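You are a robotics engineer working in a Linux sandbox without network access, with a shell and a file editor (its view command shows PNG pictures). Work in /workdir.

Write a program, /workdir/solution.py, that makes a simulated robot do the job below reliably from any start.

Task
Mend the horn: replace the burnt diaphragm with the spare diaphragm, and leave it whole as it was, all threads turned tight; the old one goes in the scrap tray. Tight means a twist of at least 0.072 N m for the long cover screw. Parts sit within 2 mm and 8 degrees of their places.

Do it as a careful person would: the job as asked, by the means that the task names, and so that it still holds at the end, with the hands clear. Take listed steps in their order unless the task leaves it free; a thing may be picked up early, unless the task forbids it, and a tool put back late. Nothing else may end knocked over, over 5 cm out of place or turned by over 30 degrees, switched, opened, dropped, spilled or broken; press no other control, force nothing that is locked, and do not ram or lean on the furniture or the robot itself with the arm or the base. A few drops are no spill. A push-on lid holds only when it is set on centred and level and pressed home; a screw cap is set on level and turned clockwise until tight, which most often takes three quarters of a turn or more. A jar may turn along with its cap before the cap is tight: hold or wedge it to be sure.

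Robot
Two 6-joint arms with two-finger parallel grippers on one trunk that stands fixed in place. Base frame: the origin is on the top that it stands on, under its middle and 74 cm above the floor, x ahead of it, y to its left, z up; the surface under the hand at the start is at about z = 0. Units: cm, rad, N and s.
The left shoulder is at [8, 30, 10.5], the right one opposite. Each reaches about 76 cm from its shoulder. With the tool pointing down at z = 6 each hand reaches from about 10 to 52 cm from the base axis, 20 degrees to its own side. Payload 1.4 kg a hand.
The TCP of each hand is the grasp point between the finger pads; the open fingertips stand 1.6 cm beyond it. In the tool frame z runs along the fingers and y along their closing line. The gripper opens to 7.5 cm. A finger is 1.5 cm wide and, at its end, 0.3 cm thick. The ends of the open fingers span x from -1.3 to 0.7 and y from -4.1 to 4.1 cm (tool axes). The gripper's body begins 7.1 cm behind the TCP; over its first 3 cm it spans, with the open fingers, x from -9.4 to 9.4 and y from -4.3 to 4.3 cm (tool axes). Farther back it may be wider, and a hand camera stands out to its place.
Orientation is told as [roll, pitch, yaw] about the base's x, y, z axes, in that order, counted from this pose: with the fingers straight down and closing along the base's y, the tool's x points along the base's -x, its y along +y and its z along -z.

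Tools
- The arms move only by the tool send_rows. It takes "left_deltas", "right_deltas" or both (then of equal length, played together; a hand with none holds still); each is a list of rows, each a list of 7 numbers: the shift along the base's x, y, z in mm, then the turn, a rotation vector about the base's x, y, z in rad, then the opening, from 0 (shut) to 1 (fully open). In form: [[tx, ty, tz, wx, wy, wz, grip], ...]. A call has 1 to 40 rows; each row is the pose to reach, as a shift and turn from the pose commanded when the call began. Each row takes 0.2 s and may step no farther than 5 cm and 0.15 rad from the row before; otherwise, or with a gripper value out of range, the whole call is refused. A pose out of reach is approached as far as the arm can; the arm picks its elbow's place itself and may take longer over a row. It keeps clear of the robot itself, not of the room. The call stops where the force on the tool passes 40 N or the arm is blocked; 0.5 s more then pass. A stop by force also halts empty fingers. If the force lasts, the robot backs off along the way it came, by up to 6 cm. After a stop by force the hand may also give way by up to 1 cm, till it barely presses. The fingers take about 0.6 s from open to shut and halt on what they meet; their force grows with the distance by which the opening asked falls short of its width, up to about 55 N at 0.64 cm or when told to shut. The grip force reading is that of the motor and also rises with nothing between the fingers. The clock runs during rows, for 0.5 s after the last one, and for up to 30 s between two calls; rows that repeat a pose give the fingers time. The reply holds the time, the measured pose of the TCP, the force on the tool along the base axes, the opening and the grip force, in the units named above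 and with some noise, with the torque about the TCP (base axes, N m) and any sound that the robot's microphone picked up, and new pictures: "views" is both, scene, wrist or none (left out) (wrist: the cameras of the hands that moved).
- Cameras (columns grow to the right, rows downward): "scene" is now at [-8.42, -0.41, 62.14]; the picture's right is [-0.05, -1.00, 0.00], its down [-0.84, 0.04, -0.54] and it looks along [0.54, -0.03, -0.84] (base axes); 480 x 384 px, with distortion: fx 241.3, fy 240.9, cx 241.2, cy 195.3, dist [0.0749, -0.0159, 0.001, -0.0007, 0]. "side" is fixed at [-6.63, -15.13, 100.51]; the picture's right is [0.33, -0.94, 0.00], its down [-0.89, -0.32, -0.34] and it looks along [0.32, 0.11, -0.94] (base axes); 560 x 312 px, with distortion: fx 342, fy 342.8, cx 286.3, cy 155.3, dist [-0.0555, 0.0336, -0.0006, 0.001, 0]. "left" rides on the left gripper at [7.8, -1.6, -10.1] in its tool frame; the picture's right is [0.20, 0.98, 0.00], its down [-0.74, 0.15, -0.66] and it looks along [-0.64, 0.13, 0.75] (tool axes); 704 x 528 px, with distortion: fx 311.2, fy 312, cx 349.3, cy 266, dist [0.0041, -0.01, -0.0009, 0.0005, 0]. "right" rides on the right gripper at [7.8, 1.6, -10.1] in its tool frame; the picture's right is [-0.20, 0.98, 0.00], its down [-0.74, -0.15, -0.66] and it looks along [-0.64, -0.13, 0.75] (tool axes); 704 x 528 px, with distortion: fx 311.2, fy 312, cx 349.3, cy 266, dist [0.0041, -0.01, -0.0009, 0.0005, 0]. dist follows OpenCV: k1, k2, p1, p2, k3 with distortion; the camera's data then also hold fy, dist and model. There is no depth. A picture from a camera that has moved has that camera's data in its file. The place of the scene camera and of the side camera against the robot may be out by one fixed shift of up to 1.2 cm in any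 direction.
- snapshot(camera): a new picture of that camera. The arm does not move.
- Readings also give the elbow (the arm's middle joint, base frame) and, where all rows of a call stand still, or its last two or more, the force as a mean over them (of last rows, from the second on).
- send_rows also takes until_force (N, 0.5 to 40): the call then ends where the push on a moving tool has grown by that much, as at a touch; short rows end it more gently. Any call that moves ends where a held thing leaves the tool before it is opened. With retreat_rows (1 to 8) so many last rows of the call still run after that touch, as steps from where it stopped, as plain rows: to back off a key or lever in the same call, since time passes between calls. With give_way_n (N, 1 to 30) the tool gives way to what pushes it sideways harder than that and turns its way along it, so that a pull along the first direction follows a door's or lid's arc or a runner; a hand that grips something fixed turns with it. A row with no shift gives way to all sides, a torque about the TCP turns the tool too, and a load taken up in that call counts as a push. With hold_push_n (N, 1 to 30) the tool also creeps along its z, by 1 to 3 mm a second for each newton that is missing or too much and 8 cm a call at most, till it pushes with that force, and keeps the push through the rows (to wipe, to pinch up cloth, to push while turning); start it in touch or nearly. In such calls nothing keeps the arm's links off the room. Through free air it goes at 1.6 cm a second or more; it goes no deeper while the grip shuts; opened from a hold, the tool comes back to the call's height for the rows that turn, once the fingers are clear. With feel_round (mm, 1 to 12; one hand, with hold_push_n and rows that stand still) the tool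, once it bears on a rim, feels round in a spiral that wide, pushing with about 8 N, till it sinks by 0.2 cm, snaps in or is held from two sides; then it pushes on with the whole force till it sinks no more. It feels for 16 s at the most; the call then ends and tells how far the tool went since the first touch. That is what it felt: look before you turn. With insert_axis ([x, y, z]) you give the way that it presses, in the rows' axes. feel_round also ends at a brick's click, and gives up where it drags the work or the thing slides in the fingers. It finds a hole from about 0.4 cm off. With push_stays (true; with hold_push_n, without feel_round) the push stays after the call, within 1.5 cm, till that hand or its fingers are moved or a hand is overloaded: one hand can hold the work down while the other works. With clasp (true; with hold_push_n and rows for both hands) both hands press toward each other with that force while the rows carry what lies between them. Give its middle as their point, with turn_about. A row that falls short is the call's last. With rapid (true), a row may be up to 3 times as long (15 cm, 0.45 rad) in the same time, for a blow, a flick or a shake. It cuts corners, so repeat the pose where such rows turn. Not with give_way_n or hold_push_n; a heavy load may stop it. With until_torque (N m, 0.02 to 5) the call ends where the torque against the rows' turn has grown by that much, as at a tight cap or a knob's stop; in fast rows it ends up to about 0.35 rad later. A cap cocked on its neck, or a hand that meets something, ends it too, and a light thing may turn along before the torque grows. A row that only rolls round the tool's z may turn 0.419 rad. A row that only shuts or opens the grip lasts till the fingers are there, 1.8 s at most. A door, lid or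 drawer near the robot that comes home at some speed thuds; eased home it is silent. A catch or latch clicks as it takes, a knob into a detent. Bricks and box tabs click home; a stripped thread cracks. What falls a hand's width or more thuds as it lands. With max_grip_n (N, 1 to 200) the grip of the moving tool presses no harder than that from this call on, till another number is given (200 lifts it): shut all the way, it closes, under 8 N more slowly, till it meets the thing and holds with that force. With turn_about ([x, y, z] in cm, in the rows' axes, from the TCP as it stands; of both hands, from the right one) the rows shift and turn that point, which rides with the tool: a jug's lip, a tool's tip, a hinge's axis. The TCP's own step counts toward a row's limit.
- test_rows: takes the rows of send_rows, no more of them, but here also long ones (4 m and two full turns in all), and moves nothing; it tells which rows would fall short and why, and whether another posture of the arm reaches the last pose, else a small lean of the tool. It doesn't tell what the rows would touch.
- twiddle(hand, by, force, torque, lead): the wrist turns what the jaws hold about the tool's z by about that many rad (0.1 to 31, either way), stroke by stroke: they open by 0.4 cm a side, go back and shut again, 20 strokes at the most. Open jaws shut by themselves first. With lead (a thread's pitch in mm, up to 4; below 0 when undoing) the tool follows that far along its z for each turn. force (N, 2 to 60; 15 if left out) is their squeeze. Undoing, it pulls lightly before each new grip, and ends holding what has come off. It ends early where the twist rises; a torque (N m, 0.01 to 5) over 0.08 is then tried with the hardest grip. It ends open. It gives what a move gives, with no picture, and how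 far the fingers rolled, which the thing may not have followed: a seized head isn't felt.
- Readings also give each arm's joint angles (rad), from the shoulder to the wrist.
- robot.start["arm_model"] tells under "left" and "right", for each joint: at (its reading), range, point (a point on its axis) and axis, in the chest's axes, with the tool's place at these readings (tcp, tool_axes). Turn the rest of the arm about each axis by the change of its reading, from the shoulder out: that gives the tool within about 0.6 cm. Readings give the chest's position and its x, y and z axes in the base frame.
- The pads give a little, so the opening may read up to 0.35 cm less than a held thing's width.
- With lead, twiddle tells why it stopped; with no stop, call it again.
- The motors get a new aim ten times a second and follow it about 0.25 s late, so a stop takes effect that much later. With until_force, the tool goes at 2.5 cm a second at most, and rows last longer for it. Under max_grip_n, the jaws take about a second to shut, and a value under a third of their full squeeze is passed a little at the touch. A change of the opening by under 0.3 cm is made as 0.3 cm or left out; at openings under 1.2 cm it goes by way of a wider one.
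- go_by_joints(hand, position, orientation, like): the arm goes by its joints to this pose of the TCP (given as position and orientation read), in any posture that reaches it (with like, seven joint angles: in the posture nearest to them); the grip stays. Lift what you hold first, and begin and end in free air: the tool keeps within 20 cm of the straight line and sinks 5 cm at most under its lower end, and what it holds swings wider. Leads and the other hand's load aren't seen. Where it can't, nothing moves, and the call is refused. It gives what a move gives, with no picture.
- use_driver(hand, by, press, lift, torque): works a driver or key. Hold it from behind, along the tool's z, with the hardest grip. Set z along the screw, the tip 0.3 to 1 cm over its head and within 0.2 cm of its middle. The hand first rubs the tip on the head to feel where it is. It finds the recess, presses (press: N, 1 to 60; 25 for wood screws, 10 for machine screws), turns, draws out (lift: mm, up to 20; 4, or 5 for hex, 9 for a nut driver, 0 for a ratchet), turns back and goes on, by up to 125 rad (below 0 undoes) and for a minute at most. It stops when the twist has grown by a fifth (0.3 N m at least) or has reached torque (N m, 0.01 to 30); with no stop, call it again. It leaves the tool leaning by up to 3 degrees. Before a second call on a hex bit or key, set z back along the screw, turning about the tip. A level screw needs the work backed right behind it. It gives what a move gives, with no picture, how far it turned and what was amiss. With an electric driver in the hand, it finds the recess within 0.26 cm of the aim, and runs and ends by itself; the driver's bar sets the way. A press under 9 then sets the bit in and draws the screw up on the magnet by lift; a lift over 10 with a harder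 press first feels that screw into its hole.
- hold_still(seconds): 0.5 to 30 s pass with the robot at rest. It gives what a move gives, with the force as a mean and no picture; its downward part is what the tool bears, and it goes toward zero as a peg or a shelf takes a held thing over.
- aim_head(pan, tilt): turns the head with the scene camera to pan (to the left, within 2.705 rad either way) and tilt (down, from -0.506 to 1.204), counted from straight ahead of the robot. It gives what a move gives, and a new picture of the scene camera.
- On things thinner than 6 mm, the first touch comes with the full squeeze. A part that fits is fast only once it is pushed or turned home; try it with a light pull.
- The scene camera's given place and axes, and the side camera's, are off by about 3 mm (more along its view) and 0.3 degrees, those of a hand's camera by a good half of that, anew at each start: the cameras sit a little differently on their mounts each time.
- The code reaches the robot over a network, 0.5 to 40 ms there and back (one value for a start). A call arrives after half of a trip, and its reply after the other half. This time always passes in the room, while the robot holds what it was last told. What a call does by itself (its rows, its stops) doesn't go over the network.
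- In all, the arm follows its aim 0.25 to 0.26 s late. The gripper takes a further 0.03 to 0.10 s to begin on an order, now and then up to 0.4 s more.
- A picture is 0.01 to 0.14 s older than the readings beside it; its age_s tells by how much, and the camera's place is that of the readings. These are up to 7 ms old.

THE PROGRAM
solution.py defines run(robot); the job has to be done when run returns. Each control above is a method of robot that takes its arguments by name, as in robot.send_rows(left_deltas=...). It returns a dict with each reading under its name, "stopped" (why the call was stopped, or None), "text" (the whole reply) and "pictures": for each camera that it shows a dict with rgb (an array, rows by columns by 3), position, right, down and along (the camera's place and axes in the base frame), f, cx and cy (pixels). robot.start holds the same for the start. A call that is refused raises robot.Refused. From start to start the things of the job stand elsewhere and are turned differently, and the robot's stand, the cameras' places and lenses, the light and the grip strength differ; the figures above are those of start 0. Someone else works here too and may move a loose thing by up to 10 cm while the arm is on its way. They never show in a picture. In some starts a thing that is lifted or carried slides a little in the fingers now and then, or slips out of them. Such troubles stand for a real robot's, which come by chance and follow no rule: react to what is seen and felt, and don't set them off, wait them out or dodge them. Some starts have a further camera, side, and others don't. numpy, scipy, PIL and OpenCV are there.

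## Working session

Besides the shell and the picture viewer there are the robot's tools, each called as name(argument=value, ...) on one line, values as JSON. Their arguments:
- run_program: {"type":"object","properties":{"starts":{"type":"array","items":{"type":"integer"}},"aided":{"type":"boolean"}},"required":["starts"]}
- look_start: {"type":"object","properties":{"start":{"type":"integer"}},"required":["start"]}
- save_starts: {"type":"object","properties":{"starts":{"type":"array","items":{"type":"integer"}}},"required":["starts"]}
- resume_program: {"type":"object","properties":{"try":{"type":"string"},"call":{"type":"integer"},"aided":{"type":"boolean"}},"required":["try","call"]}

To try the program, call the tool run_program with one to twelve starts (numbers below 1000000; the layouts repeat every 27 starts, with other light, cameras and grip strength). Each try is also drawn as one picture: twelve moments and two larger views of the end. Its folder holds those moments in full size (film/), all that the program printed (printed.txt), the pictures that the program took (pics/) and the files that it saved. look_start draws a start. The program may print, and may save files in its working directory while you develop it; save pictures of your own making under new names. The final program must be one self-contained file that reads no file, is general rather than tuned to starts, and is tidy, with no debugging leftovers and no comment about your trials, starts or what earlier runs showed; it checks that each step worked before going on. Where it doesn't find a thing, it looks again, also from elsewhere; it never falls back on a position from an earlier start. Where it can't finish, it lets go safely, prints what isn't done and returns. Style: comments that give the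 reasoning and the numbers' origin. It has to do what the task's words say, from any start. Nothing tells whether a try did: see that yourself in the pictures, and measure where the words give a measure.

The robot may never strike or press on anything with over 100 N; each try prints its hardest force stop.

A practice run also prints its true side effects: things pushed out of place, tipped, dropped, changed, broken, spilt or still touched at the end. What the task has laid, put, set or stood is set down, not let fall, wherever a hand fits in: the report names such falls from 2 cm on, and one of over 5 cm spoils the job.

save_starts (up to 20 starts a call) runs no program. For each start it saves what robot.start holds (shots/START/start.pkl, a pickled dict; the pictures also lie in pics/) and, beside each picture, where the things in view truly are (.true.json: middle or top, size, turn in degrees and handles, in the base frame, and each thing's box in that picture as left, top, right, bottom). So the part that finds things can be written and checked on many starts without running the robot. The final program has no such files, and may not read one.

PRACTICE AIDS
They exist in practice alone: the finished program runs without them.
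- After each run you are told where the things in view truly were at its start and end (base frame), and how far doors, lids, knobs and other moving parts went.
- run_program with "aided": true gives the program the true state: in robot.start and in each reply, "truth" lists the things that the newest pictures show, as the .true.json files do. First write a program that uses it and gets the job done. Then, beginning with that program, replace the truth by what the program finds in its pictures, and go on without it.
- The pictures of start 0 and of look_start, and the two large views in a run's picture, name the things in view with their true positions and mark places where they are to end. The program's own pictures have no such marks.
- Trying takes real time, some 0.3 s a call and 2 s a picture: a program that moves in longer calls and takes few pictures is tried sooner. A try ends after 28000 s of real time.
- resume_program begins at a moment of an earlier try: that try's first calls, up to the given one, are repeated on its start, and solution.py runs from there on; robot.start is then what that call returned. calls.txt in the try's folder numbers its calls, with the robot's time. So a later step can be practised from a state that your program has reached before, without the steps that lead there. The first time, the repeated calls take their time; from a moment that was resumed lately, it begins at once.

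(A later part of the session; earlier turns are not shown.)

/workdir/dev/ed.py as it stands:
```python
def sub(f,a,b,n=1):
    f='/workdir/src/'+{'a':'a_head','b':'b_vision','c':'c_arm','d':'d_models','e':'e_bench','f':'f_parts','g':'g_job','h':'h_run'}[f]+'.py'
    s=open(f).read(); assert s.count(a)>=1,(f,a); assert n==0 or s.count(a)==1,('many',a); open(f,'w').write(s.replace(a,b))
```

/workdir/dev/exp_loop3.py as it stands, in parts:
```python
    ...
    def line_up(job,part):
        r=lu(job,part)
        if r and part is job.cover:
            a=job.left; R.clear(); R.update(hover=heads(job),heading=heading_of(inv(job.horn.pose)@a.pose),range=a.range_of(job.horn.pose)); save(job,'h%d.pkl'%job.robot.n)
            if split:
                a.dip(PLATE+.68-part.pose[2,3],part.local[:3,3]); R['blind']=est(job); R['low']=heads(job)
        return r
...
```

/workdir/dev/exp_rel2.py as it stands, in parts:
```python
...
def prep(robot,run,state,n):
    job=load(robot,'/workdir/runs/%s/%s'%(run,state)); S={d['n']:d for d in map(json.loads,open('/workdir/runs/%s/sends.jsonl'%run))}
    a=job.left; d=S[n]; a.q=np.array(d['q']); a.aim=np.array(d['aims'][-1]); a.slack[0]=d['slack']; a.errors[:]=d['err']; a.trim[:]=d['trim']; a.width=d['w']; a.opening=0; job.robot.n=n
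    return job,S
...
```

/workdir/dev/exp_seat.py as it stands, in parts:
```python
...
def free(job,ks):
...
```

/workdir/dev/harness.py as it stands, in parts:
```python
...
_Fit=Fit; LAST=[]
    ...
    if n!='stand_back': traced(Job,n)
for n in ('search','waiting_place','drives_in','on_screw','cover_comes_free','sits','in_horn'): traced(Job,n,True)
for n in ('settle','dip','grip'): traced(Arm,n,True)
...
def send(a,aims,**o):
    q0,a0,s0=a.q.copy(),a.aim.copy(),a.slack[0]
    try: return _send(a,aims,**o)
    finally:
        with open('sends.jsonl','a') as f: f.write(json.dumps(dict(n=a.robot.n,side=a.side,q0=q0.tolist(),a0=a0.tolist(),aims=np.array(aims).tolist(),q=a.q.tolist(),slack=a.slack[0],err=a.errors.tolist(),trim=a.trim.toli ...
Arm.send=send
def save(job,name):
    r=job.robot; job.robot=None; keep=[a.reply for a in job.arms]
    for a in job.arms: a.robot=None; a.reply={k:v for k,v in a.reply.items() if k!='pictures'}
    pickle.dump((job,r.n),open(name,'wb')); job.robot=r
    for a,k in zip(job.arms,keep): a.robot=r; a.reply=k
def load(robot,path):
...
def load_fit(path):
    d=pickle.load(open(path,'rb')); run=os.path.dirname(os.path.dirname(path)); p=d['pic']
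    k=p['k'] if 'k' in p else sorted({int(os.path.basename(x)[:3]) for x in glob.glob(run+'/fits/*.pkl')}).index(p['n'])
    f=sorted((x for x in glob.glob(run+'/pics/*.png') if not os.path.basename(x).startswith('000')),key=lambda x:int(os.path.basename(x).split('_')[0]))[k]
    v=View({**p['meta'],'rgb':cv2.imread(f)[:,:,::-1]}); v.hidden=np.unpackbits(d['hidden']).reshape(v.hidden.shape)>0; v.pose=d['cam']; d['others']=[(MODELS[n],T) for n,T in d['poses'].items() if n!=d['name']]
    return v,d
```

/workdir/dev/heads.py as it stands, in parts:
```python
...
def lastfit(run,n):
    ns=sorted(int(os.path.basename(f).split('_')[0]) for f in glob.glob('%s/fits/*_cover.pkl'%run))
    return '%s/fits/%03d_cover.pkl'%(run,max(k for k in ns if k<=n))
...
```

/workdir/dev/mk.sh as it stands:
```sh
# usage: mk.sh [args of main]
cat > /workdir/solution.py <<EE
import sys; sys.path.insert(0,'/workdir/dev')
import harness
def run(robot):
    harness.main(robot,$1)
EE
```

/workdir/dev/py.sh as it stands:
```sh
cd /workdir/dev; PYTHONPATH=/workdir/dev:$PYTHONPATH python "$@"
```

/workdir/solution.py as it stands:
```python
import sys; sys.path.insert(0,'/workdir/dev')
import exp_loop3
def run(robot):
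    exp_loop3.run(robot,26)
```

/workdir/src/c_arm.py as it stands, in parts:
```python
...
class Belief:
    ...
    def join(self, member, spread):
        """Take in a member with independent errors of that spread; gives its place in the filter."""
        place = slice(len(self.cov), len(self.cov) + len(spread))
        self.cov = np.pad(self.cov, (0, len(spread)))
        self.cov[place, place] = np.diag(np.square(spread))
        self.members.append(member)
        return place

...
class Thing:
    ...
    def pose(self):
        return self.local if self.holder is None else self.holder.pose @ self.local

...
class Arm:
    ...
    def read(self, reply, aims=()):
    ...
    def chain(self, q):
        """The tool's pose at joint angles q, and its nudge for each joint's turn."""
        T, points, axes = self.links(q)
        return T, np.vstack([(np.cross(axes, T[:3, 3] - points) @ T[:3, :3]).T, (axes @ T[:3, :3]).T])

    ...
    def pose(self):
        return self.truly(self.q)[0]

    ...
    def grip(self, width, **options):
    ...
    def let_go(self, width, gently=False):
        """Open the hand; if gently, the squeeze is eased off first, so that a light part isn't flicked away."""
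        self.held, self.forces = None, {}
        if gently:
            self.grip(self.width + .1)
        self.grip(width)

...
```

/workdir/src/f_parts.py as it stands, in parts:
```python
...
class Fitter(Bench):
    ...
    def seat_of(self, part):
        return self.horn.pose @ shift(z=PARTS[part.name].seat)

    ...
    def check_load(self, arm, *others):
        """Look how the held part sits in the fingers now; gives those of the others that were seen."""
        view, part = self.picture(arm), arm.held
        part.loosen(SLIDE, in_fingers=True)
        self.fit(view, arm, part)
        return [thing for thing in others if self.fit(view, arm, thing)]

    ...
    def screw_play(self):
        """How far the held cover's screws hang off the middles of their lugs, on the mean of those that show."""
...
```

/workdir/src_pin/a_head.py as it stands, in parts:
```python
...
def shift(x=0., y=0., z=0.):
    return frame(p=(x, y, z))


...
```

```bash
cd /workdir && for d in runs/07[1-5]_* runs/085_*; do n=$(ls $d/pics 2>/dev/null | wc -l); [ $n -gt 0 ] && echo -n "$d "; done; echo; cat > /tmp/y.py <<'E'
from heads import *
import harness,re
for run in sorted(glob.glob('/workdir/runs/085_*')+glob.glob('/workdir/runs/07[15]_*')):
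    if not glob.glob(run+'/pics/*'): continue
    L=open(run+'/log.txt').read().split('\n'); i=[k for k,l in enumerate(L) if '> line_up(cover' in l]
    if not i: continue
    j=next(k for k in range(i[0],len(L)) if '< line_up True' in L[k]); n=int(L[j-1].split()[1])
    v,d=load_fit(lastfit(run,n)); T=d['fit']; H=d['poses']['horn']; out=''
    for k,at in enumerate(BOLTS):
        g=T@shift(*at,LUG); F=harness._Fit(v,SCREW_HEAD,g,np.diag(np.square([.05,.05,.01,.001,.001,.001])),[(SHELL,T)])
        if F.share>.6 and F.count>40: out+=' k%d %s'%(k,(10*((inv(H)@F.pose@shift(z=-3))[:2,3]-at)).round(1))
    print(run[-12:],(gap(H@shift(z=PLATE),T)*[10,10,10,57,57,57]).round(1),out)
E
bash dev/py.sh /tmp/y.py; bash dev/py.sh /workdir/dev/askew.py 085 | cut -c1-200
```

```text
runs/072_start200 runs/072_start201 runs/072_start202 runs/072_start203 runs/072_start204 runs/072_start205 runs/072_start206 runs/072_start207 runs/072_start208 runs/072_start209 runs/072_start210 runs/072_start220 runs/074_start101 runs/075_start101 runs/075_start113 runs/075_start114 runs/075_start115 runs/075_start201 runs/075_start206 runs/075_start58 runs/075_start85 runs/085_start201 runs/085_start206 runs/085_start300 runs/085_start301 runs/085_start302 runs/085_start303 runs/085_start304 runs/085_start305 runs/085_start306 runs/085_start307 runs/085_start308 runs/085_start309 
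075_start101 [ 0.6 -0.   9.7 -0.   0.1 -0. ]  k1 [0.6 0.2] k2 [ 0.1 -0. ]
075_start113 [-0.6  0.6  9.8  0.3  0.5 -0.1]  k2 [0.2 0.1]
075_start114 [-0.7 -0.6  9.4  0.1  0.5 -0.1]  k1 [-1.2 -0.7] k2 [-1.6 -1.3]
075_start115 [-0.2  0.6 11.3  0.5  0.3 -0.1]  k1 [0.6 0.1] k2 [-0.6  0.1]
075_start201 [-0.4 -0.3  9.9 -0.3 -0.1 -0.1]  k1 [-0.2 -0.7] k2 [-0.8 -0.4]
075_start206 [-0.3  0.2  9.5  0.3  0.3 -0.1]  k1 [0.9 0.4] k2 [-1.1 -0.5]
/075_start58 [-0.1  1.1  9.9  0.6  0.3  0.1]  k1 [-0.8  1.1] k2 [-0.3  0.3]
/075_start85 [ 0.   0.1 10.7  0.2 -0.1 -0.1]  k1 [ 0.3 -0.5] k2 [-0.4 -0.5]
085_start201 [-0.6  0.3 10.1  0.1  0.5 -0.2]  k1 [-0.2  0.9] k2 [-0.7  0.6]
085_start206 [ 0.5 -0.6  9.5  0.3  0.3 -0. ]  k1 [ 0.3 -0.6] k2 [ 0.4 -1.6]
085_start300 [-0.7 -0.7 10.1  0.1  0.4  0.2]  k1 [-1.  -0.7] k2 [-0.6 -1.1]
085_start301 [-0.4  0.   8.3  0.4  0.3  0. ]  k1 [-0.3  0.5] k2 [-0.5 -0.1]
085_start302 [-0.2  0.7  8.9  0.3  0.2 -0.1]  k2 [-0.1 -0.1]
085_start303 [-0.6  0.4 10.8  0.3  0.3  0.2]  k1 [-0.8  0.9] k2 [-0.6  0.3]
085_start304 [-0.3 -0.1 10.9 -0.1 -0.   0.1]  k1 [-0.6 -0.2] k2 [-0.8 -0.5]
085_start305 [-0.3  0.8 11.8  0.3  0.4 -0. ]  k1 [-0.5  0.9] k2 [-0.6  0.1]
085_start306 [-0.5  0.7 11.4 -0.1  0.2 -0. ]  k0 [-0.4  0.5] k1 [-0.4  1. ] k2 [-0.4  0.6]
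085_start307 [-0.4  0.3 12.3  0.1  0.3  0.1]  k1 [-0.3  0.6] k2 [-0.2 -0.2]
085_start308 [-0.8  0.5 11.3  0.   0.1  0.1]  k1 [-0.9 -0.1] k2 [-0.4 -0.3]
085_start309 [ 0.3  0.1 10.8 -0.1  0.   0. ]  k1 [0.4 0.2] k2 [0.2 0.1]
085_201 353 z10 k2(-0.26 -0.34 1.7 2) | 420 z10 k2(0.01 -0.12 1.6 0)
085_300 398 z10 k1(4.63 12.12 -7.5 85)
085_308 427 z10 k1(-0.07 -0.41 1.7 3) | 427 z10 k2(-0.25 -0.27 1.7 3) | 431 z10 k1(0.1 0.07 1.6 0) | 431 z10 k2(0.01 -0.12 1.6 0)
085_309 386 z15 k2(-0.46 -0.51 1.3 4) | 428 z12 k2(-0.46 -0.51 1.6 4) | 554 z15 k2(-0.51 -0.42 1.9 5)
```

```bash
cd /workdir && cat > /tmp/y.py <<'E'
from harness import *
import re
for run in sorted(glob.glob('/workdir/runs/088_*')):
    hs=glob.glob(run+'/h*.pkl'); job,_=pickle.load(open(hs[0],'rb')); a=job.left
    S=[json.loads(l) for l in open(run+'/sends.jsonl')]; S=[s for s in S if s['side']=='left']; seq=[]
    for s in S:
        if abs(s['strain'][1])>.009:
            if not seq: z0=(a.chain(np.array(s['q0']))[0]@shift(z=3))[2,3]
            seq.append('%.1f'%((a.chain(np.array(s['q']))[0]@shift(z=3))[2,3]-z0))
        elif seq: print(run[-3:],' '.join(seq)); seq=[]
    L=open(run+'/log.txt').read()
    print('   ',[re.findall(r'settle.* (True|False) .*calls (\d+)',b.split('< line_up')[0]).__repr__().replace("'",'').replace('True, ','').replace(' ','') for b in L.split('> line_up(cover')[1:]])
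E
bash dev/py.sh /tmp/y.py
```

```text
113 0.1 0.2 0.5 0.6 0.7 4.5
113 0.1 0.2 0.5 0.5 0.6 2.8
113 0.1 0.3 0.5 0.5 0.5 0.6 0.6 0.7 0.7
    ['[(7)]', '[(3)]', '[(5)]']
    ['[(3)]']
300 0.1 0.2 0.4 0.5 0.6 4.5
    ['[(6),(2)]']
301 0.1 0.2 0.5 0.6 0.7 3.4
301 0.0 0.1 0.5 0.6 1.3 3.2
301 0.2 0.4 0.4 0.5 0.6 3.1
    ['[(2)]', '[(9)]', '[(7),(False,10),(6),(5)]']
302 0.3 0.3 0.5 0.5 0.5 4.1
302 0.3 0.4 0.9 1.3 3.4
    ['[(7)]']
303 0.1 0.1 0.4 0.5 0.5 3.9
303 0.1 0.1 0.3 0.5 2.4
303 0.0 0.2 0.3 0.5 0.5 0.6 0.7 5.6
    ['[(6)]', '[(1)]', '[(3)]']
    ['[(7)]']
306 0.1 0.1 0.5 0.6 0.6 1.8 4.0
    ['[(2)]', '[(5)]']
307 0.0 0.1 0.5 0.7 2.8
307 0.3 0.3 0.5 0.6 0.9 5.2
307 0.0 0.2 0.5 0.6 2.5
307 0.1 0.2 0.3 0.6 0.6 0.7 3.5
    ['[(7)]', '[(2)]', '[(0)]', '[(2)]', '[(1)]']
308 0.1 0.1 0.4 0.5 0.6 2.2
308 0.1 0.2 0.3 0.5 1.6 2.6
308 0.0 0.1 0.4 0.5 0.5 0.8 3.0
308 0.1 0.2 0.3 0.4 0.4 0.5 5.4
308 0.0 0.3 0.9 1.6
    ['[(1)]', '[(2)]', '[(6)]', '[(3)]']
```

```bash
cd /workdir && cat > /tmp/e.py <<'E'
from ed import sub
sub('c','''    def view(self):
''','''    def release(self, width):
        """Let go of a load that hangs free. The aim stays, or the wrist would sag by 3 mm before the fingers open."""
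        self.held, self.forces, self.opening = None, {}, width / 7.5
        self.send([self.aim] * 3)
        self.grip(width)

    def view(self):
''')
sub('f','''        before, again, self.lifted = self.horn.pose, self.lifted, True
        risen = self.tug() if again else self.left.dip(1.6) < .7
        if not risen or not self.check_load(self.left, self.horn):
            return False
        lift = gap(self.seat_of(self.cover), self.cover.pose)
        smoothly = np.linalg.norm(lift[3:5]) < .15 and np.linalg.norm(gap(before, self.horn.pose)[:3]) < .5
        return lift[2] > .8 and (smoothly or again)
''','''        if self.lifted:
            return self.tug()
        before, self.lifted = self.horn.pose, True
        if self.left.dip(1.6) > .7 or not self.check_load(self.left, self.horn):
            return False
        lift = gap(self.seat_of(self.cover), self.cover.pose)
        return lift[2] > .8 and np.linalg.norm(lift[3:5]) < .15 and np.linalg.norm(gap(before, self.horn.pose)[:3]) < .5
''')
sub('f','''        """Pull on the cover till it rises. Screws that have dropped back into their threads hold with 4 to 9 N."""''',
'''        """Pull on the cover till it rises. Screws that have dropped back into their threads hold with 6 to 12 N."""''')
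sub('f','''        aside, within = (-self.screw_play(), (.045, .045, .2)) if part is self.cover else ((0, 0), (.06, .06, .12))''',
'''        aside, within = (-self.screw_play(), (.035, .035, .2)) if part is self.cover else ((0, 0), (.06, .06, .12))''')
sub('f','''        arm.dip(size.seat - .05 - part.pose[2, 3], part.local[:3, 3])
''','''        # The cover's screws hang 5 mm out of it. Held while they enter their threads, it wrenches them aside,
        # so it is let go with their tips just over the holes, and they guide it home.
        if part is not self.cover:
            arm.dip(size.seat - .05 - part.pose[2, 3], part.local[:3, 3])
''')
sub('f','''        arm.let_go(size.opening, gently=True)
        arm.dip(3)
        seen''','''        if part is self.cover:
            arm.release(size.opening)
        else:
            arm.let_go(size.opening, gently=True)
        arm.dip(3)
        seen''')
E
bash dev/py.sh /tmp/e.py; python - <<'E'
import re
s=open('/workdir/dev/harness.py').read()
s=s.replace("'cover_comes_free','sits','in_horn')","'cover_comes_free','sits','in_horn','screw_play')")
s=s.replace("def save(job,name):","""_rel=Arm.release
def release(a,w):
    print('[release] call',a.robot.n,file=open('release.txt','a')); _rel(a,w)
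Arm.release=release
def save(job,name):""")
open('/workdir/dev/harness.py','w').write(s)
E
bash dev/mk.sh ""
```

```text
(no output)
```

run_program(starts=[310,311,312,313,314,315,316,317,318,319,320,321], aided=true)

```text
start 310: the program ran to its end; ended at 763 s after 477 calls; force stops 0; side effects: none; picture: runs/089_start310/film.png
truly, at the start (base frame, cm): spare diaphragm middle [44.2, 11.7, 0.8], turned -68.0 degrees; blue driver cover middle [33.2, 5.0, 9.8], turned -90.0 degrees; scrap top [33.8, 33.0, 0.4], turned -90.0 degrees; scrap tray middle [33.8, 33.0, 1.5], turned -90.0 degrees; way bar (green end pushed in: it drives in; red: o middle [37.5, -20.2, 10.8], slid to -0.5 (shut -0.5, open 0.5); electric cross screwdriver middle [37.3, -20.7, 15.9], turned -31.0 degrees; cross screwdriver middle [44.4, -25.0, 10.1], turned -31.0 degrees; electric cross screwdriver shaft middle [37.2, -20.7, 5.5], turned to 0.1 degrees (shut 0.0, open 360.0); spirit bottle middle [18.3, -23.0, 4.1], turned -91.0 degrees; tool block middle [40.8, -22.9, 3.5], turned -31.0 degrees; screw block middle [21.8, 21.0, 1.3], turned -90.0 degrees; speaker horn middle [32.8, 5.0, 4.2], turned -90.0 degrees; pink packing pad middle [23.3, -13.0, 0.4], turned -90.0 degrees; leaflet middle [60.5, 7.9, 13.3], turned -91.0 degrees
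truly, at the end (base frame, cm): spare diaphragm middle [32.8, 5.0, 8.6], turned -91.0 degrees; blue driver cover middle [33.2, 4.9, 9.8], turned -90.0 degrees; long cover screw middle [36.9, 5.0, 9.0], turned -70.0 degrees; long cover screw middle [30.7, 8.5, 9.0], turned 80.0 degrees; long cover screw middle [30.7, 1.4, 9.0], turned 23.0 degrees; burnt diaphragm middle [33.5, 33.3, 1.2], turned -31.0 degrees; scrap top [33.8, 33.0, 0.4], turned -90.0 degrees; electric cross screwdriver middle [37.5, -20.6, 15.9], turned -30.0 degrees; way bar (green end pushed in: it drives in; red: o middle [37.1, -21.1, 10.9], slid to 0.5 (shut -0.5, open 0.5); spirit bottle middle [18.3, -23.0, 4.1], turned -91.0 degrees; cross screwdriver middle [44.3, -25.0, 10.1], turned -31.0 degrees; electric cross screwdriver shaft middle [37.2, -20.7, 5.5], turned to 8923.4 degrees (shut 0.0, open 360.0); screw block middle [21.8, 21.0, 1.3], turned -90.0 degrees; scrap tray middle [33.8, 33.0, 1.5], turned -90.0 degrees; tool block middle [40.8, -22.9, 3.5], turned -31.0 degrees; pink packing pad middle [23.3, -13.0, 0.4], turned -90.0 degrees
truly, parts that move: way bar (green end pushed in: it drives in; red: o slides from -5 (shut) to 5 (open) mm: -5 at the start, -5 to 5 on the way, 5 at the end; electric cross screwdriver shaft turns from 0 (shut) to 360 (open) degrees: 0.1 at the start, 0.1 to 14819.3 on the way, 8923.4 at the end
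[end] 0.2
=== DONE call 477 t 763.3 real 1191
X 0 M 0 pick False 0 seat False 0 sink 6 run_driver 6 hunt 0

start 311: the program ran to its end; ended at 796 s after 508 calls; force stops 0; side effects: none; picture: runs/089_start311/film.png
truly, at the start (base frame, cm): spare diaphragm middle [34.8, -19.6, 0.8], turned 153.0 degrees; blue driver cover middle [33.2, -5.0, 9.8], turned -90.0 degrees; scrap top [33.8, 23.0, 0.4], turned -90.0 degrees; scrap tray middle [33.8, 23.0, 1.5], turned -90.0 degrees; way bar (green end pushed in: it drives in; red: o middle [38.9, -36.6, 10.8], slid to -0.5 (shut -0.5, open 0.5); electric cross screwdriver middle [38.7, -37.1, 15.9], turned -24.0 degrees; electric cross screwdriver shaft middle [38.6, -37.1, 5.5], turned to 0.1 degrees (shut 0.0, open 360.0); tool block middle [42.4, -38.9, 3.5], turned -24.0 degrees; pink packing pad middle [23.3, -23.0, 0.4], turned -90.0 degrees; cross screwdriver middle [46.2, -40.6, 10.1], turned -24.0 degrees; speaker horn middle [32.8, -5.0, 4.2], turned -90.0 degrees; spirit bottle middle [18.3, -33.0, 4.1], turned -91.0 degrees; screw block middle [21.8, 11.0, 1.3], turned -90.0 degrees; leaflet middle [58.5, -2.3, 13.3], turned -92.0 degrees
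truly, at the end (base frame, cm): spare diaphragm middle [32.8, -5.0, 8.6], turned -89.0 degrees; blue driver cover middle [33.2, -5.0, 9.8], turned -89.0 degrees; long cover screw middle [36.9, -5.0, 9.0], turned 150.0 degrees; long cover screw middle [30.7, -1.5, 9.0], turned -61.0 degrees; burnt diaphragm middle [33.9, 23.2, 1.2], turned -50.0 degrees; scrap top [33.8, 23.0, 0.4], turned -90.0 degrees; electric cross screwdriver middle [38.8, -37.2, 15.9], turned -24.0 degrees; way bar (green end pushed in: it drives in; red: o middle [38.5, -37.6, 10.9], slid to 0.5 (shut -0.5, open 0.5); spirit bottle middle [18.3, -33.0, 4.1], turned -91.0 degrees; electric cross screwdriver shaft middle [38.6, -37.1, 5.5], turned to 7893.1 degrees (shut 0.0, open 360.0); pink packing pad middle [23.3, -23.0, 0.4], turned -90.0 degrees; scrap tray middle [33.8, 23.0, 1.5], turned -90.0 degrees; cross screwdriver middle [46.2, -40.6, 10.1], turned -24.0 degrees; tool block middle [42.4, -38.9, 3.5], turned -24.0 degrees; screw block middle [21.8, 11.0, 1.3], turned -90.0 degrees; speaker horn middle [32.8, -5.0, 4.2], turned -90.0 degrees
truly, parts that move: way bar (green end pushed in: it drives in; red: o slides from -5 (shut) to 5 (open) mm: -5 at the start, -5 to 5 on the way, 5 at the end; electric cross screwdriver shaft turns from 0 (shut) to 360 (open) degrees: 0.1 at the start, 0.1 to 13784.5 on the way, 7893.1 at the end
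[end] 0.9
=== DONE call 508 t 796.0 real 1275
X 0 M 0 pick False 0 seat False 0 sink 6 run_driver 6 hunt 0

start 312: the program ran to its end; ended at 881 s after 569 calls; force stops 0; side effects: none; picture: runs/089_start312/film.png
truly, at the start (base frame, cm): spare diaphragm middle [37.9, -20.8, 0.8], turned -3.0 degrees; blue driver cover middle [33.2, -5.0, 9.8], turned -90.0 degrees; scrap top [33.8, 23.0, 0.4], turned -90.0 degrees; cross screwdriver middle [39.9, -33.6, 10.1], turned 7.0 degrees; scrap tray middle [33.8, 23.0, 1.5], turned -90.0 degrees; way bar (green end pushed in: it drives in; red: o middle [31.6, -34.3, 10.9], slid to -0.5 (shut -0.5, open 0.5); tool block middle [35.8, -34.2, 3.5], turned 7.0 degrees; electric cross screwdriver middle [31.8, -34.9, 15.9], turned 11.0 degrees; electric cross screwdriver shaft middle [31.6, -34.7, 5.5], turned to 0.1 degrees (shut 0.0, open 360.0); pink packing pad middle [23.3, -23.0, 0.4], turned -90.0 degrees; speaker horn middle [32.8, -5.0, 4.2], turned -90.0 degrees; leaflet middle [58.5, -14.3, 13.3], turned -87.0 degrees; spirit bottle middle [18.3, -33.0, 4.1], turned -91.0 degrees; screw block middle [21.8, 11.0, 1.3], turned -90.0 degrees
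truly, at the end (base frame, cm): spare diaphragm middle [32.7, -5.1, 8.6], turned -90.0 degrees; blue driver cover middle [33.2, -5.0, 9.8], turned -90.0 degrees; long cover screw middle [36.8, -5.1, 9.0], turned 104.0 degrees; long cover screw middle [30.7, -1.5, 9.0], turned 10.0 degrees; long cover screw middle [30.7, -8.6, 9.0], turned -177.0 degrees; burnt diaphragm middle [34.5, 22.8, 1.2], turned -48.0 degrees; scrap top [33.8, 23.0, 0.4], turned -90.0 degrees; electric cross screwdriver middle [31.9, -35.0, 15.9], turned 11.0 degrees; way bar (green end pushed in: it drives in; red: o middle [31.9, -35.3, 10.8], slid to 0.5 (shut -0.5, open 0.5); cross screwdriver middle [39.9, -33.7, 10.1], turned 7.0 degrees; electric cross screwdriver shaft middle [31.6, -34.8, 5.5], turned to 9191.1 degrees (shut 0.0, open 360.0); spirit bottle middle [18.3, -33.0, 4.1], turned -91.0 degrees; tool block middle [35.8, -34.2, 3.5], turned 7.0 degrees; pink packing pad middle [23.3, -23.0, 0.4], turned -90.0 degrees; scrap tray middle [33.8, 23.0, 1.5], turned -90.0 degrees; screw block middle [21.8, 11.0, 1.3], turned -90.0 degrees
truly, parts that move: way bar (green end pushed in: it drives in; red: o slides from -5 (shut) to 5 (open) mm: -5 at the start, -5 to 5 on the way, 5 at the end; electric cross screwdriver shaft turns from 0 (shut) to 360 (open) degrees: 0.1 at the start, 0.1 to 15106.7 on the way, 9191.1 at the end
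[end] 0.3
[turn] driver [-1.  0. -0.  1.  1.  3.] ERR [-3.1 -4.8 -0.1] mm tilt [-0.5  0.6]
=== DONE call 569 t 881.3 real 1346
X 0 M 1 pick False 0 seat False 1 sink 6 run_driver 6 hunt 0

start 313: the program ran to its end; ended at 859 s after 543 calls; force stops 0; side effects: none; picture: runs/089_start313/film.png
truly, at the start (base frame, cm): spare diaphragm middle [35.8, -28.8, 0.8], turned 104.0 degrees; blue driver cover middle [38.2, -10.0, 9.8], turned -90.0 degrees; scrap top [38.8, 18.0, 0.4], turned -90.0 degrees; scrap tray middle [38.8, 18.0, 1.5], turned -90.0 degrees; pink packing pad middle [28.3, -28.0, 0.4], turned -90.0 degrees; cross screwdriver middle [44.9, -45.7, 10.1], turned 10.0 degrees; way bar (green end pushed in: it drives in; red: o middle [36.6, -46.5, 10.8], slid to -0.5 (shut -0.5, open 0.5); electric cross screwdriver middle [36.7, -47.0, 15.9], turned 10.0 degrees; tool block middle [40.8, -46.4, 3.5], turned 10.0 degrees; electric cross screwdriver shaft middle [36.7, -47.1, 5.5], turned to 0.1 degrees (shut 0.0, open 360.0); spirit bottle middle [23.3, -38.0, 4.1], turned -91.0 degrees; speaker horn middle [37.8, -10.0, 4.2], turned -90.0 degrees; screw block middle [26.8, 6.0, 1.3], turned -90.0 degrees; leaflet middle [65.6, -8.9, 13.3], turned -97.0 degrees
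truly, at the end (base frame, cm): spare diaphragm middle [37.6, -10.0, 8.6], turned -91.0 degrees; blue driver cover middle [38.0, -10.1, 9.8], turned -93.0 degrees; long cover screw middle [41.7, -10.2, 9.0], turned 148.0 degrees; long cover screw middle [35.7, -6.4, 9.0], turned 180.0 degrees; long cover screw middle [35.4, -13.5, 9.0], turned 34.0 degrees; burnt diaphragm middle [38.9, 17.9, 1.2], turned -54.0 degrees; scrap top [38.8, 18.0, 0.4], turned -90.0 degrees; electric cross screwdriver middle [36.4, -47.2, 15.9], turned 10.0 degrees; spirit bottle middle [23.3, -38.0, 4.1], turned -91.0 degrees; way bar (green end pushed in: it drives in; red: o middle [36.6, -47.6, 10.8], slid to 0.5 (shut -0.5, open 0.5); pink packing pad middle [28.3, -28.0, 0.4], turned -90.0 degrees; cross screwdriver middle [44.9, -45.7, 10.1], turned 10.0 degrees; scrap tray middle [38.8, 18.0, 1.5], turned -90.0 degrees; electric cross screwdriver shaft middle [36.6, -47.1, 5.5], turned to 8145.8 degrees (shut 0.0, open 360.0); screw block middle [26.8, 6.0, 1.3], turned -90.0 degrees; tool block middle [40.9, -46.4, 3.5], turned 10.0 degrees
truly, parts that move: way bar (green end pushed in: it drives in; red: o slides from -5 (shut) to 5 (open) mm: -5 at the start, -5 to 5 on the way, 5 at the end; electric cross screwdriver shaft turns from 0 (shut) to 360 (open) degrees: 0.1 at the start, 0.1 to 14032.6 on the way, 8145.8 at the end
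[end] -1.8
=== DONE call 543 t 858.5 real 1347
X 0 M 0 pick False 0 seat False 1 sink 6 run_driver 6 hunt 0

start 314: the program ran to its end; ended at 790 s after 505 calls; force stops 0; side effects: none; picture: runs/089_start314/film.png
truly, at the start (base frame, cm): spare diaphragm middle [37.7, -33.1, 0.8], turned 106.0 degrees; blue driver cover middle [33.2, -15.0, 9.8], turned -90.0 degrees; scrap top [33.8, 13.0, 0.4], turned -90.0 degrees; cross screwdriver middle [42.2, -44.4, 10.1], turned 18.0 degrees; speaker horn middle [32.8, -15.0, 4.2], turned -90.0 degrees; tool block middle [38.3, -45.7, 3.5], turned 18.0 degrees; electric cross screwdriver shaft middle [34.3, -46.9, 5.5], turned to 0.1 degrees (shut 0.0, open 360.0); pink packing pad middle [23.3, -33.0, 0.4], turned -90.0 degrees; scrap tray middle [33.8, 13.0, 1.5], turned -90.0 degrees; leaflet middle [62.2, -20.2, 13.3], turned -89.0 degrees; spirit bottle middle [18.3, -43.0, 4.1], turned -91.0 degrees; screw block middle [21.8, 1.0, 1.3], turned -90.0 degrees
truly, at the end (base frame, cm): spare diaphragm middle [32.7, -15.1, 8.6], turned -91.0 degrees; blue driver cover middle [33.1, -15.1, 9.8], turned -91.0 degrees; long cover screw middle [36.8, -15.1, 9.0], turned 41.0 degrees; long cover screw middle [30.7, -11.5, 9.0], turned -45.0 degrees; burnt diaphragm middle [34.2, 13.1, 1.2], turned -61.0 degrees; scrap top [33.9, 13.0, 0.4], turned -90.0 degrees; electric cross screwdriver middle [34.4, -47.2, 15.9], turned 18.0 degrees; way bar (green end pushed in: it drives in; red: o middle [34.5, -47.6, 10.8], slid to 0.5 (shut -0.5, open 0.5); pink packing pad middle [23.3, -33.0, 0.4], turned -90.0 degrees; cross screwdriver middle [42.2, -44.4, 10.1], turned 18.0 degrees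; spirit bottle middle [18.3, -43.0, 4.1], turned -91.0 degrees; electric cross screwdriver shaft middle [34.2, -47.0, 5.5], turned to 7562.6 degrees (shut 0.0, open 360.0); speaker horn middle [32.7, -15.0, 4.2], turned -91.0 degrees; tool block middle [38.3, -45.7, 3.5], turned 18.0 degrees; scrap tray middle [33.9, 13.0, 1.5], turned -90.0 degrees; screw block middle [21.8, 1.0, 1.3], turned -90.0 degrees
truly, parts that move: electric cross screwdriver shaft turns from 0 (shut) to 360 (open) degrees: 0.1 at the start, 0.1 to 13444.4 on the way, 7562.6 at the end; way bar (green end pushed in: it drives in; red: o slides from -5 (shut) to 5 (open) mm: -5 at the start, -5 to 5 on the way, 5 at the end
[end] -0.2
=== DONE call 505 t 789.5 real 1227
X 0 M 0 pick False 0 seat False 0 sink 6 run_driver 6 hunt 0

start 315: the program ran to its end; ended at 880 s after 614 calls; force stops 0; side effects: none; picture: runs/089_start315/film.png
truly, at the start (base frame, cm): spare diaphragm middle [16.3, -18.8, 1.6], turned -102.0 degrees; blue driver cover middle [33.2, -5.0, 9.8], turned -90.0 degrees; scrap top [33.8, 23.0, 0.4], turned -90.0 degrees; scrap tray middle [33.8, 23.0, 1.5], turned -90.0 degrees; way bar (green end pushed in: it drives in; red: o middle [39.7, -37.6, 10.8], slid to -0.5 (shut -0.5, open 0.5); electric cross screwdriver middle [39.5, -38.0, 15.9], turned -22.0 degrees; electric cross screwdriver shaft middle [39.4, -38.1, 5.5], turned to 0.1 degrees (shut 0.0, open 360.0); speaker horn middle [32.8, -5.0, 4.2], turned -90.0 degrees; tool block middle [43.3, -39.7, 3.5], turned -22.0 degrees; cross screwdriver middle [47.2, -41.2, 10.1], turned -22.0 degrees; spirit bottle middle [18.3, -33.0, 4.1], turned -91.0 degrees; pink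 packing pad middle [14.8, -15.7, 0.4], turned -113.0 degrees; screw block middle [21.8, 11.0, 1.3], turned -90.0 degrees; leaflet middle [57.8, 2.1, 13.3], turned -82.0 degrees
truly, at the end (base frame, cm): spare diaphragm middle [32.7, -5.0, 8.6], turned -88.0 degrees; blue driver cover middle [33.1, -5.0, 9.8], turned -89.0 degrees; long cover screw middle [36.8, -5.1, 9.0], turned 172.0 degrees; long cover screw middle [30.7, -1.5, 9.0], turned -161.0 degrees; burnt diaphragm middle [33.9, 23.2, 1.2], turned -49.0 degrees; scrap top [33.9, 23.0, 0.4], turned -90.0 degrees; electric cross screwdriver middle [39.6, -38.2, 15.9], turned -22.0 degrees; way bar (green end pushed in: it drives in; red: o middle [39.3, -38.7, 10.8], slid to 0.5 (shut -0.5, open 0.5); spirit bottle middle [18.3, -33.0, 4.1], turned -91.0 degrees; scrap tray middle [33.9, 23.0, 1.5], turned -90.0 degrees; electric cross screwdriver shaft middle [39.4, -38.1, 5.5], turned to 7486.0 degrees (shut 0.0, open 360.0); cross screwdriver middle [47.2, -41.2, 10.1], turned -22.0 degrees; screw block middle [21.8, 11.0, 1.3], turned -90.0 degrees; pink packing pad middle [14.8, -15.7, 0.4], turned -113.0 degrees; tool block middle [43.3, -39.7, 3.5], turned -22.0 degrees; speaker horn middle [32.7, -5.0, 4.2], turned -91.0 degrees
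truly, parts that move: way bar (green end pushed in: it drives in; red: o slides from -5 (shut) to 5 (open) mm: -5 at the start, -5 to 5 on the way, 5 at the end; electric cross screwdriver shaft turns from 0 (shut) to 360 (open) degrees: 0.1 at the start, 0.1 to 13417.5 on the way, 7486 at the end
[end] -0.8
=== DONE call 614 t 880.2 real 1372
X 0 M 0 pick False 0 seat False 1 sink 6 run_driver 6 hunt 0

start 316: the program ran to its end; ended at 869 s after 588 calls; force stops 0; side effects: none; picture: runs/089_start316/film.png
truly, at the start (base frame, cm): spare diaphragm middle [17.8, -15.3, 0.8], turned 49.0 degrees; blue driver cover middle [38.2, -10.0, 9.8], turned -90.0 degrees; scrap top [38.8, 18.0, 0.4], turned -90.0 degrees; scrap tray middle [38.8, 18.0, 1.5], turned -90.0 degrees; pink packing pad middle [28.3, -28.0, 0.4], turned -90.0 degrees; way bar (green end pushed in: it drives in; red: o middle [39.3, -46.9, 10.8], slid to -0.5 (shut -0.5, open 0.5); cross screwdriver middle [47.5, -45.6, 10.1], turned 13.0 degrees; electric cross screwdriver middle [39.5, -47.3, 15.9], turned 13.0 degrees; electric cross screwdriver shaft middle [39.4, -47.4, 5.5], turned to 0.1 degrees (shut 0.0, open 360.0); tool block middle [43.5, -46.5, 3.5], turned 13.0 degrees; spirit bottle middle [23.3, -38.0, 4.1], turned -91.0 degrees; speaker horn middle [37.8, -10.0, 4.2], turned -90.0 degrees; screw block middle [26.8, 6.0, 1.3], turned -90.0 degrees; leaflet middle [60.5, -3.6, 13.3], turned -83.0 degrees
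truly, at the end (base frame, cm): spare diaphragm middle [37.7, -10.0, 8.6], turned -89.0 degrees; blue driver cover middle [38.1, -10.1, 9.8], turned -90.0 degrees; long cover screw middle [41.8, -10.1, 9.0], turned 63.0 degrees; long cover screw middle [35.7, -6.5, 9.0], turned 162.0 degrees; long cover screw middle [35.6, -13.6, 9.0], turned -164.0 degrees; burnt diaphragm middle [39.3, 17.8, 1.2], turned -56.0 degrees; scrap top [38.9, 18.0, 0.4], turned -90.0 degrees; spirit bottle middle [23.3, -38.0, 4.1], turned -91.0 degrees; electric cross screwdriver middle [39.5, -47.7, 15.9], turned 14.0 degrees; pink packing pad middle [28.3, -28.0, 0.4], turned -90.0 degrees; way bar (green end pushed in: it drives in; red: o middle [39.5, -48.1, 10.8], slid to 0.5 (shut -0.5, open 0.5); scrap tray middle [38.9, 18.0, 1.5], turned -90.0 degrees; cross screwdriver middle [47.5, -45.6, 10.1], turned 13.0 degrees; electric cross screwdriver shaft middle [39.4, -47.5, 5.5], turned to 7048.6 degrees (shut 0.0, open 360.0); speaker horn middle [37.7, -10.0, 4.2], turned -91.0 degrees; screw block middle [26.8, 6.0, 1.3], turned -90.0 degrees
truly, parts that move: way bar (green end pushed in: it drives in; red: o slides from -5 (shut) to 5 (open) mm: -5 at the start, -5 to 5 on the way, 5 at the end; electric cross screwdriver shaft turns from 0 (shut) to 360 (open) degrees: 0.1 at the start, 0.1 to 12927.4 on the way, 7048.6 at the end
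[end] -0.4
=== DONE call 588 t 869.0 real 1292
X 1 M 0 pick False 1 seat False 0 sink 7 run_driver 6 hunt 0

start 317: the program ran to its end; ended at 852 s after 534 calls; force stops 0; side effects: none; picture: runs/089_start317/film.png
truly, at the start (base frame, cm): spare diaphragm middle [28.4, -26.1, 1.6], turned -121.0 degrees; blue driver cover middle [28.2, -10.0, 9.8], turned -90.0 degrees; scrap top [28.8, 18.0, 0.4], turned -90.0 degrees; way bar (green end pushed in: it drives in; red: o middle [32.8, -41.6, 10.8], slid to -0.5 (shut -0.5, open 0.5); electric cross screwdriver middle [32.6, -42.0, 15.9], turned -29.0 degrees; pink packing pad middle [29.7, -28.4, 0.4], turned -117.0 degrees; electric cross screwdriver shaft middle [32.5, -42.0, 5.5], turned to 0.1 degrees (shut 0.0, open 360.0); cross screwdriver middle [39.8, -46.2, 10.1], turned -29.0 degrees; tool block middle [36.2, -44.1, 3.5], turned -29.0 degrees; scrap tray middle [28.8, 18.0, 1.5], turned -90.0 degrees; speaker horn middle [27.8, -10.0, 4.2], turned -90.0 degrees; leaflet middle [52.2, -7.2, 13.3], turned -81.0 degrees; screw block middle [16.8, 6.0, 1.3], turned -90.0 degrees
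truly, at the end (base frame, cm): spare diaphragm middle [27.5, -10.1, 8.6], turned -92.0 degrees; blue driver cover middle [28.0, -10.2, 9.8], turned -91.0 degrees; long cover screw middle [31.6, -10.3, 9.0], turned 64.0 degrees; long cover screw middle [25.6, -6.6, 9.0], turned 171.0 degrees; burnt diaphragm middle [29.9, 17.9, 1.2], turned -57.0 degrees; scrap top [29.2, 17.8, 0.4], turned -90.0 degrees; electric cross screwdriver middle [32.6, -42.4, 15.9], turned -30.0 degrees; way bar (green end pushed in: it drives in; red: o middle [32.3, -42.7, 10.8], slid to 0.5 (shut -0.5, open 0.5); electric cross screwdriver shaft middle [32.5, -42.1, 5.5], turned to 8753.4 degrees (shut 0.0, open 360.0); cross screwdriver middle [39.8, -46.2, 10.1], turned -29.0 degrees; pink packing pad middle [29.7, -28.4, 0.4], turned -117.0 degrees; spirit bottle middle [13.3, -38.0, 4.1], turned -91.0 degrees; tool block middle [36.2, -44.2, 3.5], turned -29.0 degrees; scrap tray middle [29.2, 17.8, 1.5], turned -90.0 degrees; speaker horn middle [27.5, -10.2, 4.2], turned -91.0 degrees; screw block middle [16.8, 6.0, 1.3], turned -90.0 degrees
truly, parts that move: way bar (green end pushed in: it drives in; red: o slides from -5 (shut) to 5 (open) mm: -5 at the start, -5 to 5 on the way, 5 at the end; electric cross screwdriver shaft turns from 0 (shut) to 360 (open) degrees: 0.1 at the start, 0.1 to 14719.3 on the way, 8753.4 at the end
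[end] -0.5
=== DONE call 534 t 851.5 real 1316
X 0 M 0 pick False 0 seat False 0 sink 7 run_driver 6 hunt 0

start 318: the program ran to its end; ended at 813 s after 516 calls; force stops 0; side effects: none; picture: runs/089_start318/film.png
truly, at the start (base frame, cm): spare diaphragm middle [19.5, -12.7, 0.8], turned -147.0 degrees; blue driver cover middle [38.2, -10.0, 9.8], turned -90.0 degrees; long cover screw middle [41.9, -10.0, 9.0], turned -90.0 degrees; long cover screw middle [35.8, -13.6, 9.0], turned -90.0 degrees; scrap top [38.8, 18.0, 0.4], turned -90.0 degrees; way bar (green end pushed in: it drives in; red: o middle [41.7, -33.0, 10.8], slid to -0.5 (shut -0.5, open 0.5); electric cross screwdriver middle [41.6, -33.4, 15.9], turned -20.0 degrees; electric cross screwdriver shaft middle [41.5, -33.5, 5.5], turned to 0.1 degrees (shut 0.0, open 360.0); speaker horn middle [37.8, -10.0, 4.2], turned -90.0 degrees; scrap tray middle [38.8, 18.0, 1.5], turned -90.0 degrees; pink packing pad middle [28.3, -28.0, 0.4], turned -90.0 degrees; tool block middle [45.4, -34.9, 3.5], turned -20.0 degrees; cross screwdriver middle [49.3, -36.3, 10.1], turned -20.0 degrees; spirit bottle middle [23.3, -38.0, 4.1], turned -91.0 degrees; screw block middle [26.8, 6.0, 1.3], turned -90.0 degrees; leaflet middle [68.2, -10.0, 13.3], turned -90.0 degrees
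truly, at the end (base frame, cm): spare diaphragm middle [37.8, -10.0, 8.6], turned -89.0 degrees; blue driver cover middle [38.3, -10.1, 9.8], turned -89.0 degrees; long cover screw middle [41.9, -10.0, 9.0], turned 173.0 degrees; long cover screw middle [35.7, -6.5, 9.0], turned 94.0 degrees; long cover screw middle [35.7, -13.6, 9.0], turned 145.0 degrees; burnt diaphragm middle [39.2, 17.9, 1.2], turned -58.0 degrees; scrap top [38.9, 18.0, 0.4], turned -90.0 degrees; electric cross screwdriver middle [41.5, -33.8, 15.9], turned -18.0 degrees; way bar (green end pushed in: it drives in; red: o middle [41.3, -34.1, 10.8], slid to 0.5 (shut -0.5, open 0.5); spirit bottle middle [23.3, -38.0, 4.1], turned -91.0 degrees; pink packing pad middle [28.3, -28.0, 0.4], turned -90.0 degrees; electric cross screwdriver shaft middle [41.4, -33.5, 5.5], turned to 7879.2 degrees (shut 0.0, open 360.0); cross screwdriver middle [49.3, -36.3, 10.1], turned -20.0 degrees; scrap tray middle [38.9, 18.0, 1.5], turned -90.0 degrees; tool block middle [45.4, -34.9, 3.5], turned -20.0 degrees; speaker horn middle [37.8, -10.0, 4.2], turned -90.0 degrees
truly, parts that move: way bar (green end pushed in: it drives in; red: o slides from -5 (shut) to 5 (open) mm: -5 at the start, -5 to 5 on the way, 5 at the end; electric cross screwdriver shaft turns from 0 (shut) to 360 (open) degrees: 0.1 at the start, 0.1 to 13763.7 on the way, 7879.2 at the end
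[end] 0.2
=== DONE call 516 t 812.6 real 1281
X 0 M 1 pick False 0 seat False 1 sink 6 run_driver 6 hunt 0

start 319: the program ran to its end; ended at 796 s after 508 calls; force stops 0; side effects: none; picture: runs/089_start319/film.png
truly, at the start (base frame, cm): spare diaphragm middle [41.1, -32.0, 0.8], turned 137.0 degrees; blue driver cover middle [38.2, -10.0, 9.8], turned -90.0 degrees; scrap top [38.8, 18.0, 0.4], turned -90.0 degrees; way bar (green end pushed in: it drives in; red: o middle [36.9, -42.8, 10.8], slid to -0.5 (shut -0.5, open 0.5); electric cross screwdriver middle [36.8, -43.2, 15.9], turned -21.0 degrees; electric cross screwdriver shaft middle [36.7, -43.3, 5.5], turned to 0.1 degrees (shut 0.0, open 360.0); scrap tray middle [38.8, 18.0, 1.5], turned -90.0 degrees; pink packing pad middle [28.3, -28.0, 0.4], turned -90.0 degrees; cross screwdriver middle [44.5, -46.3, 10.1], turned -21.0 degrees; tool block middle [40.6, -44.8, 3.5], turned -21.0 degrees; spirit bottle middle [23.3, -38.0, 4.1], turned -91.0 degrees; speaker horn middle [37.8, -10.0, 4.2], turned -90.0 degrees; screw block middle [26.8, 6.0, 1.3], turned -90.0 degrees; leaflet middle [61.5, -4.3, 13.3], turned -95.0 degrees
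truly, at the end (base frame, cm): spare diaphragm middle [37.8, -10.0, 8.6], turned -89.0 degrees; blue driver cover middle [38.2, -10.1, 9.8], turned -90.0 degrees; long cover screw middle [41.9, -10.0, 9.0], turned 128.0 degrees; long cover screw middle [35.7, -6.5, 9.0], turned 153.0 degrees; long cover screw middle [35.7, -13.6, 9.0], turned 17.0 degrees; burnt diaphragm middle [38.9, 18.0, 1.2], turned -57.0 degrees; scrap top [38.9, 18.0, 0.4], turned -90.0 degrees; electric cross screwdriver middle [36.5, -43.5, 15.9], turned -21.0 degrees; way bar (green end pushed in: it drives in; red: o middle [36.3, -43.9, 10.8], slid to 0.5 (shut -0.5, open 0.5); spirit bottle middle [23.3, -38.0, 4.1], turned -91.0 degrees; pink packing pad middle [28.3, -28.0, 0.4], turned -90.0 degrees; electric cross screwdriver shaft middle [36.6, -43.3, 5.5], turned to 8118.8 degrees (shut 0.0, open 360.0); cross screwdriver middle [44.5, -46.3, 10.1], turned -21.0 degrees; scrap tray middle [38.9, 18.0, 1.5], turned -90.0 degrees; tool block middle [40.6, -44.8, 3.5], turned -21.0 degrees; speaker horn middle [37.8, -10.0, 4.2], turned -90.0 degrees
truly, parts that move: way bar (green end pushed in: it drives in; red: o slides from -5 (shut) to 5 (open) mm: -5 at the start, -5 to 5 on the way, 5 at the end; electric cross screwdriver shaft turns from 0 (shut) to 360 (open) degrees: 0.1 at the start, 0.1 to 13998.1 on the way, 8118.8 at the end
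[end] -0.9
=== DONE call 508 t 795.7 real 1230
X 0 M 0 pick False 0 seat False 0 sink 6 run_driver 6 hunt 0

start 320: the program ran to its end; ended at 838 s after 535 calls; force stops 0; side effects: none; picture: runs/089_start320/film.png
truly, at the start (base frame, cm): spare diaphragm middle [13.4, -6.5, 1.4], turned 23.0 degrees; blue driver cover middle [33.2, -5.0, 9.8], turned -90.0 degrees; scrap top [33.8, 23.0, 0.4], turned -90.0 degrees; way bar (green end pushed in: it drives in; red: o middle [33.9, -39.3, 10.8], slid to -0.5 (shut -0.5, open 0.5); electric cross screwdriver middle [33.8, -39.7, 15.9], turned -20.0 degrees; cross screwdriver middle [41.5, -42.7, 10.1], turned -20.0 degrees; electric cross screwdriver shaft middle [33.7, -39.8, 5.5], turned to 0.1 degrees (shut 0.0, open 360.0); scrap tray middle [33.8, 23.0, 1.5], turned -90.0 degrees; tool block middle [37.6, -41.2, 3.5], turned -20.0 degrees; spirit bottle middle [18.3, -33.0, 4.1], turned -91.0 degrees; speaker horn middle [32.8, -5.0, 4.2], turned -90.0 degrees; leaflet middle [58.1, 8.6, 13.3], turned -91.0 degrees; screw block middle [21.8, 11.0, 1.3], turned -90.0 degrees; pink packing pad middle [17.9, -9.0, 0.4], turned -65.0 degrees
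truly, at the end (base frame, cm): spare diaphragm middle [32.7, -5.0, 8.6], turned -91.0 degrees; blue driver cover middle [33.2, -5.0, 9.8], turned -91.0 degrees; long cover screw middle [36.8, -5.1, 9.0], turned -20.0 degrees; long cover screw middle [30.7, -1.5, 9.0], turned -48.0 degrees; long cover screw middle [30.6, -8.6, 9.0], turned 32.0 degrees; burnt diaphragm middle [33.7, 23.3, 1.2], turned -50.0 degrees; scrap top [33.8, 23.0, 0.4], turned -90.0 degrees; electric cross screwdriver middle [33.8, -40.1, 15.9], turned -20.0 degrees; way bar (green end pushed in: it drives in; red: o middle [33.5, -40.4, 10.8], slid to 0.5 (shut -0.5, open 0.5); spirit bottle middle [18.3, -33.0, 4.1], turned -91.0 degrees; electric cross screwdriver shaft middle [33.6, -39.8, 5.5], turned to 7906.5 degrees (shut 0.0, open 360.0); cross screwdriver middle [41.5, -42.7, 10.1], turned -20.0 degrees; scrap tray middle [33.8, 23.0, 1.5], turned -90.0 degrees; tool block middle [37.6, -41.2, 3.5], turned -20.0 degrees; screw block middle [21.8, 11.0, 1.3], turned -90.0 degrees; pink packing pad middle [17.9, -9.0, 0.4], turned -65.0 degrees
truly, parts that move: way bar (green end pushed in: it drives in; red: o slides from -5 (shut) to 5 (open) mm: -5 at the start, -5 to 5 on the way, 5 at the end; electric cross screwdriver shaft turns from 0 (shut) to 360 (open) degrees: 0.1 at the start, 0.1 to 13708.2 on the way, 7906.5 at the end
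[end] 0.8
=== DONE call 535 t 838.0 real 1281
X 0 M 0 pick False 0 seat False 0 sink 7 run_driver 6 hunt 0

start 321: the program ran to its end; ended at 1052 s after 701 calls; force stops 0; side effects: none; picture: runs/089_start321/film.png
truly, at the start (base frame, cm): spare diaphragm middle [19.6, -21.6, 0.8], turned -9.0 degrees; blue driver cover middle [33.2, -15.0, 9.8], turned -90.0 degrees; scrap top [33.8, 13.0, 0.4], turned -90.0 degrees; speaker horn middle [32.8, -15.0, 4.2], turned -90.0 degrees; cross screwdriver middle [40.0, -49.3, 10.1], turned -9.0 degrees; pink packing pad middle [23.3, -33.0, 0.4], turned -90.0 degrees; scrap tray middle [33.8, 13.0, 1.5], turned -90.0 degrees; electric cross screwdriver middle [31.9, -47.9, 15.9], turned -9.0 degrees; tool block middle [36.0, -48.7, 3.5], turned -9.0 degrees; leaflet middle [55.4, -14.4, 13.3], turned -97.0 degrees; spirit bottle middle [18.3, -43.0, 4.1], turned -91.0 degrees; screw block middle [21.8, 1.0, 1.3], turned -90.0 degrees
truly, at the end (base frame, cm): spare diaphragm middle [32.8, -15.0, 8.6], turned -90.0 degrees; blue driver cover middle [33.2, -15.1, 9.8], turned -91.0 degrees; long cover screw middle [36.9, -15.1, 9.0], turned 26.0 degrees; long cover screw middle [30.7, -11.5, 9.0], turned 162.0 degrees; burnt diaphragm middle [33.9, 12.7, 1.2], turned -61.0 degrees; scrap top [33.8, 13.0, 0.4], turned -90.0 degrees; electric cross screwdriver middle [32.0, -48.3, 15.9], turned -8.0 degrees; way bar (green end pushed in: it drives in; red: o middle [31.8, -48.7, 10.8], slid to 0.5 (shut -0.5, open 0.5); pink packing pad middle [23.3, -33.0, 0.4], turned -90.0 degrees; spirit bottle middle [18.3, -43.0, 4.1], turned -91.0 degrees; cross screwdriver middle [40.1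, -49.3, 10.1], turned -9.0 degrees; speaker horn middle [32.8, -15.1, 4.2], turned -90.0 degrees; electric cross screwdriver shaft middle [31.8, -48.0, 5.5], turned to 7768.8 degrees (shut 0.0, open 360.0); scrap tray middle [33.8, 13.0, 1.5], turned -90.0 degrees; tool block middle [36.0, -48.7, 3.5], turned -9.0 degrees; screw block middle [21.8, 1.0, 1.3], turned -90.0 degrees
truly, parts that move: electric cross screwdriver shaft turns from 0 (shut) to 360 (open) degrees: 0.1 at the start, 0.1 to 13667.5 on the way, 7768.8 at the end; way bar (green end pushed in: it drives in; red: o slides from -5 (shut) to 5 (open) mm: -5 at the start, -5 to 5 on the way, 5 at the end
[end] -1.1
   !! STOPPED 235 send_rows stopped in row 7 (left hand): the held thing left the tool; the commanded pose is now the measured one
the cover slipped out of the left hand; looking for it
=== DONE call 701 t 1051.6 real 1554
X 2 M 1 pick False 1 seat False 0 sink 7 run_driver 6 hunt 2
```

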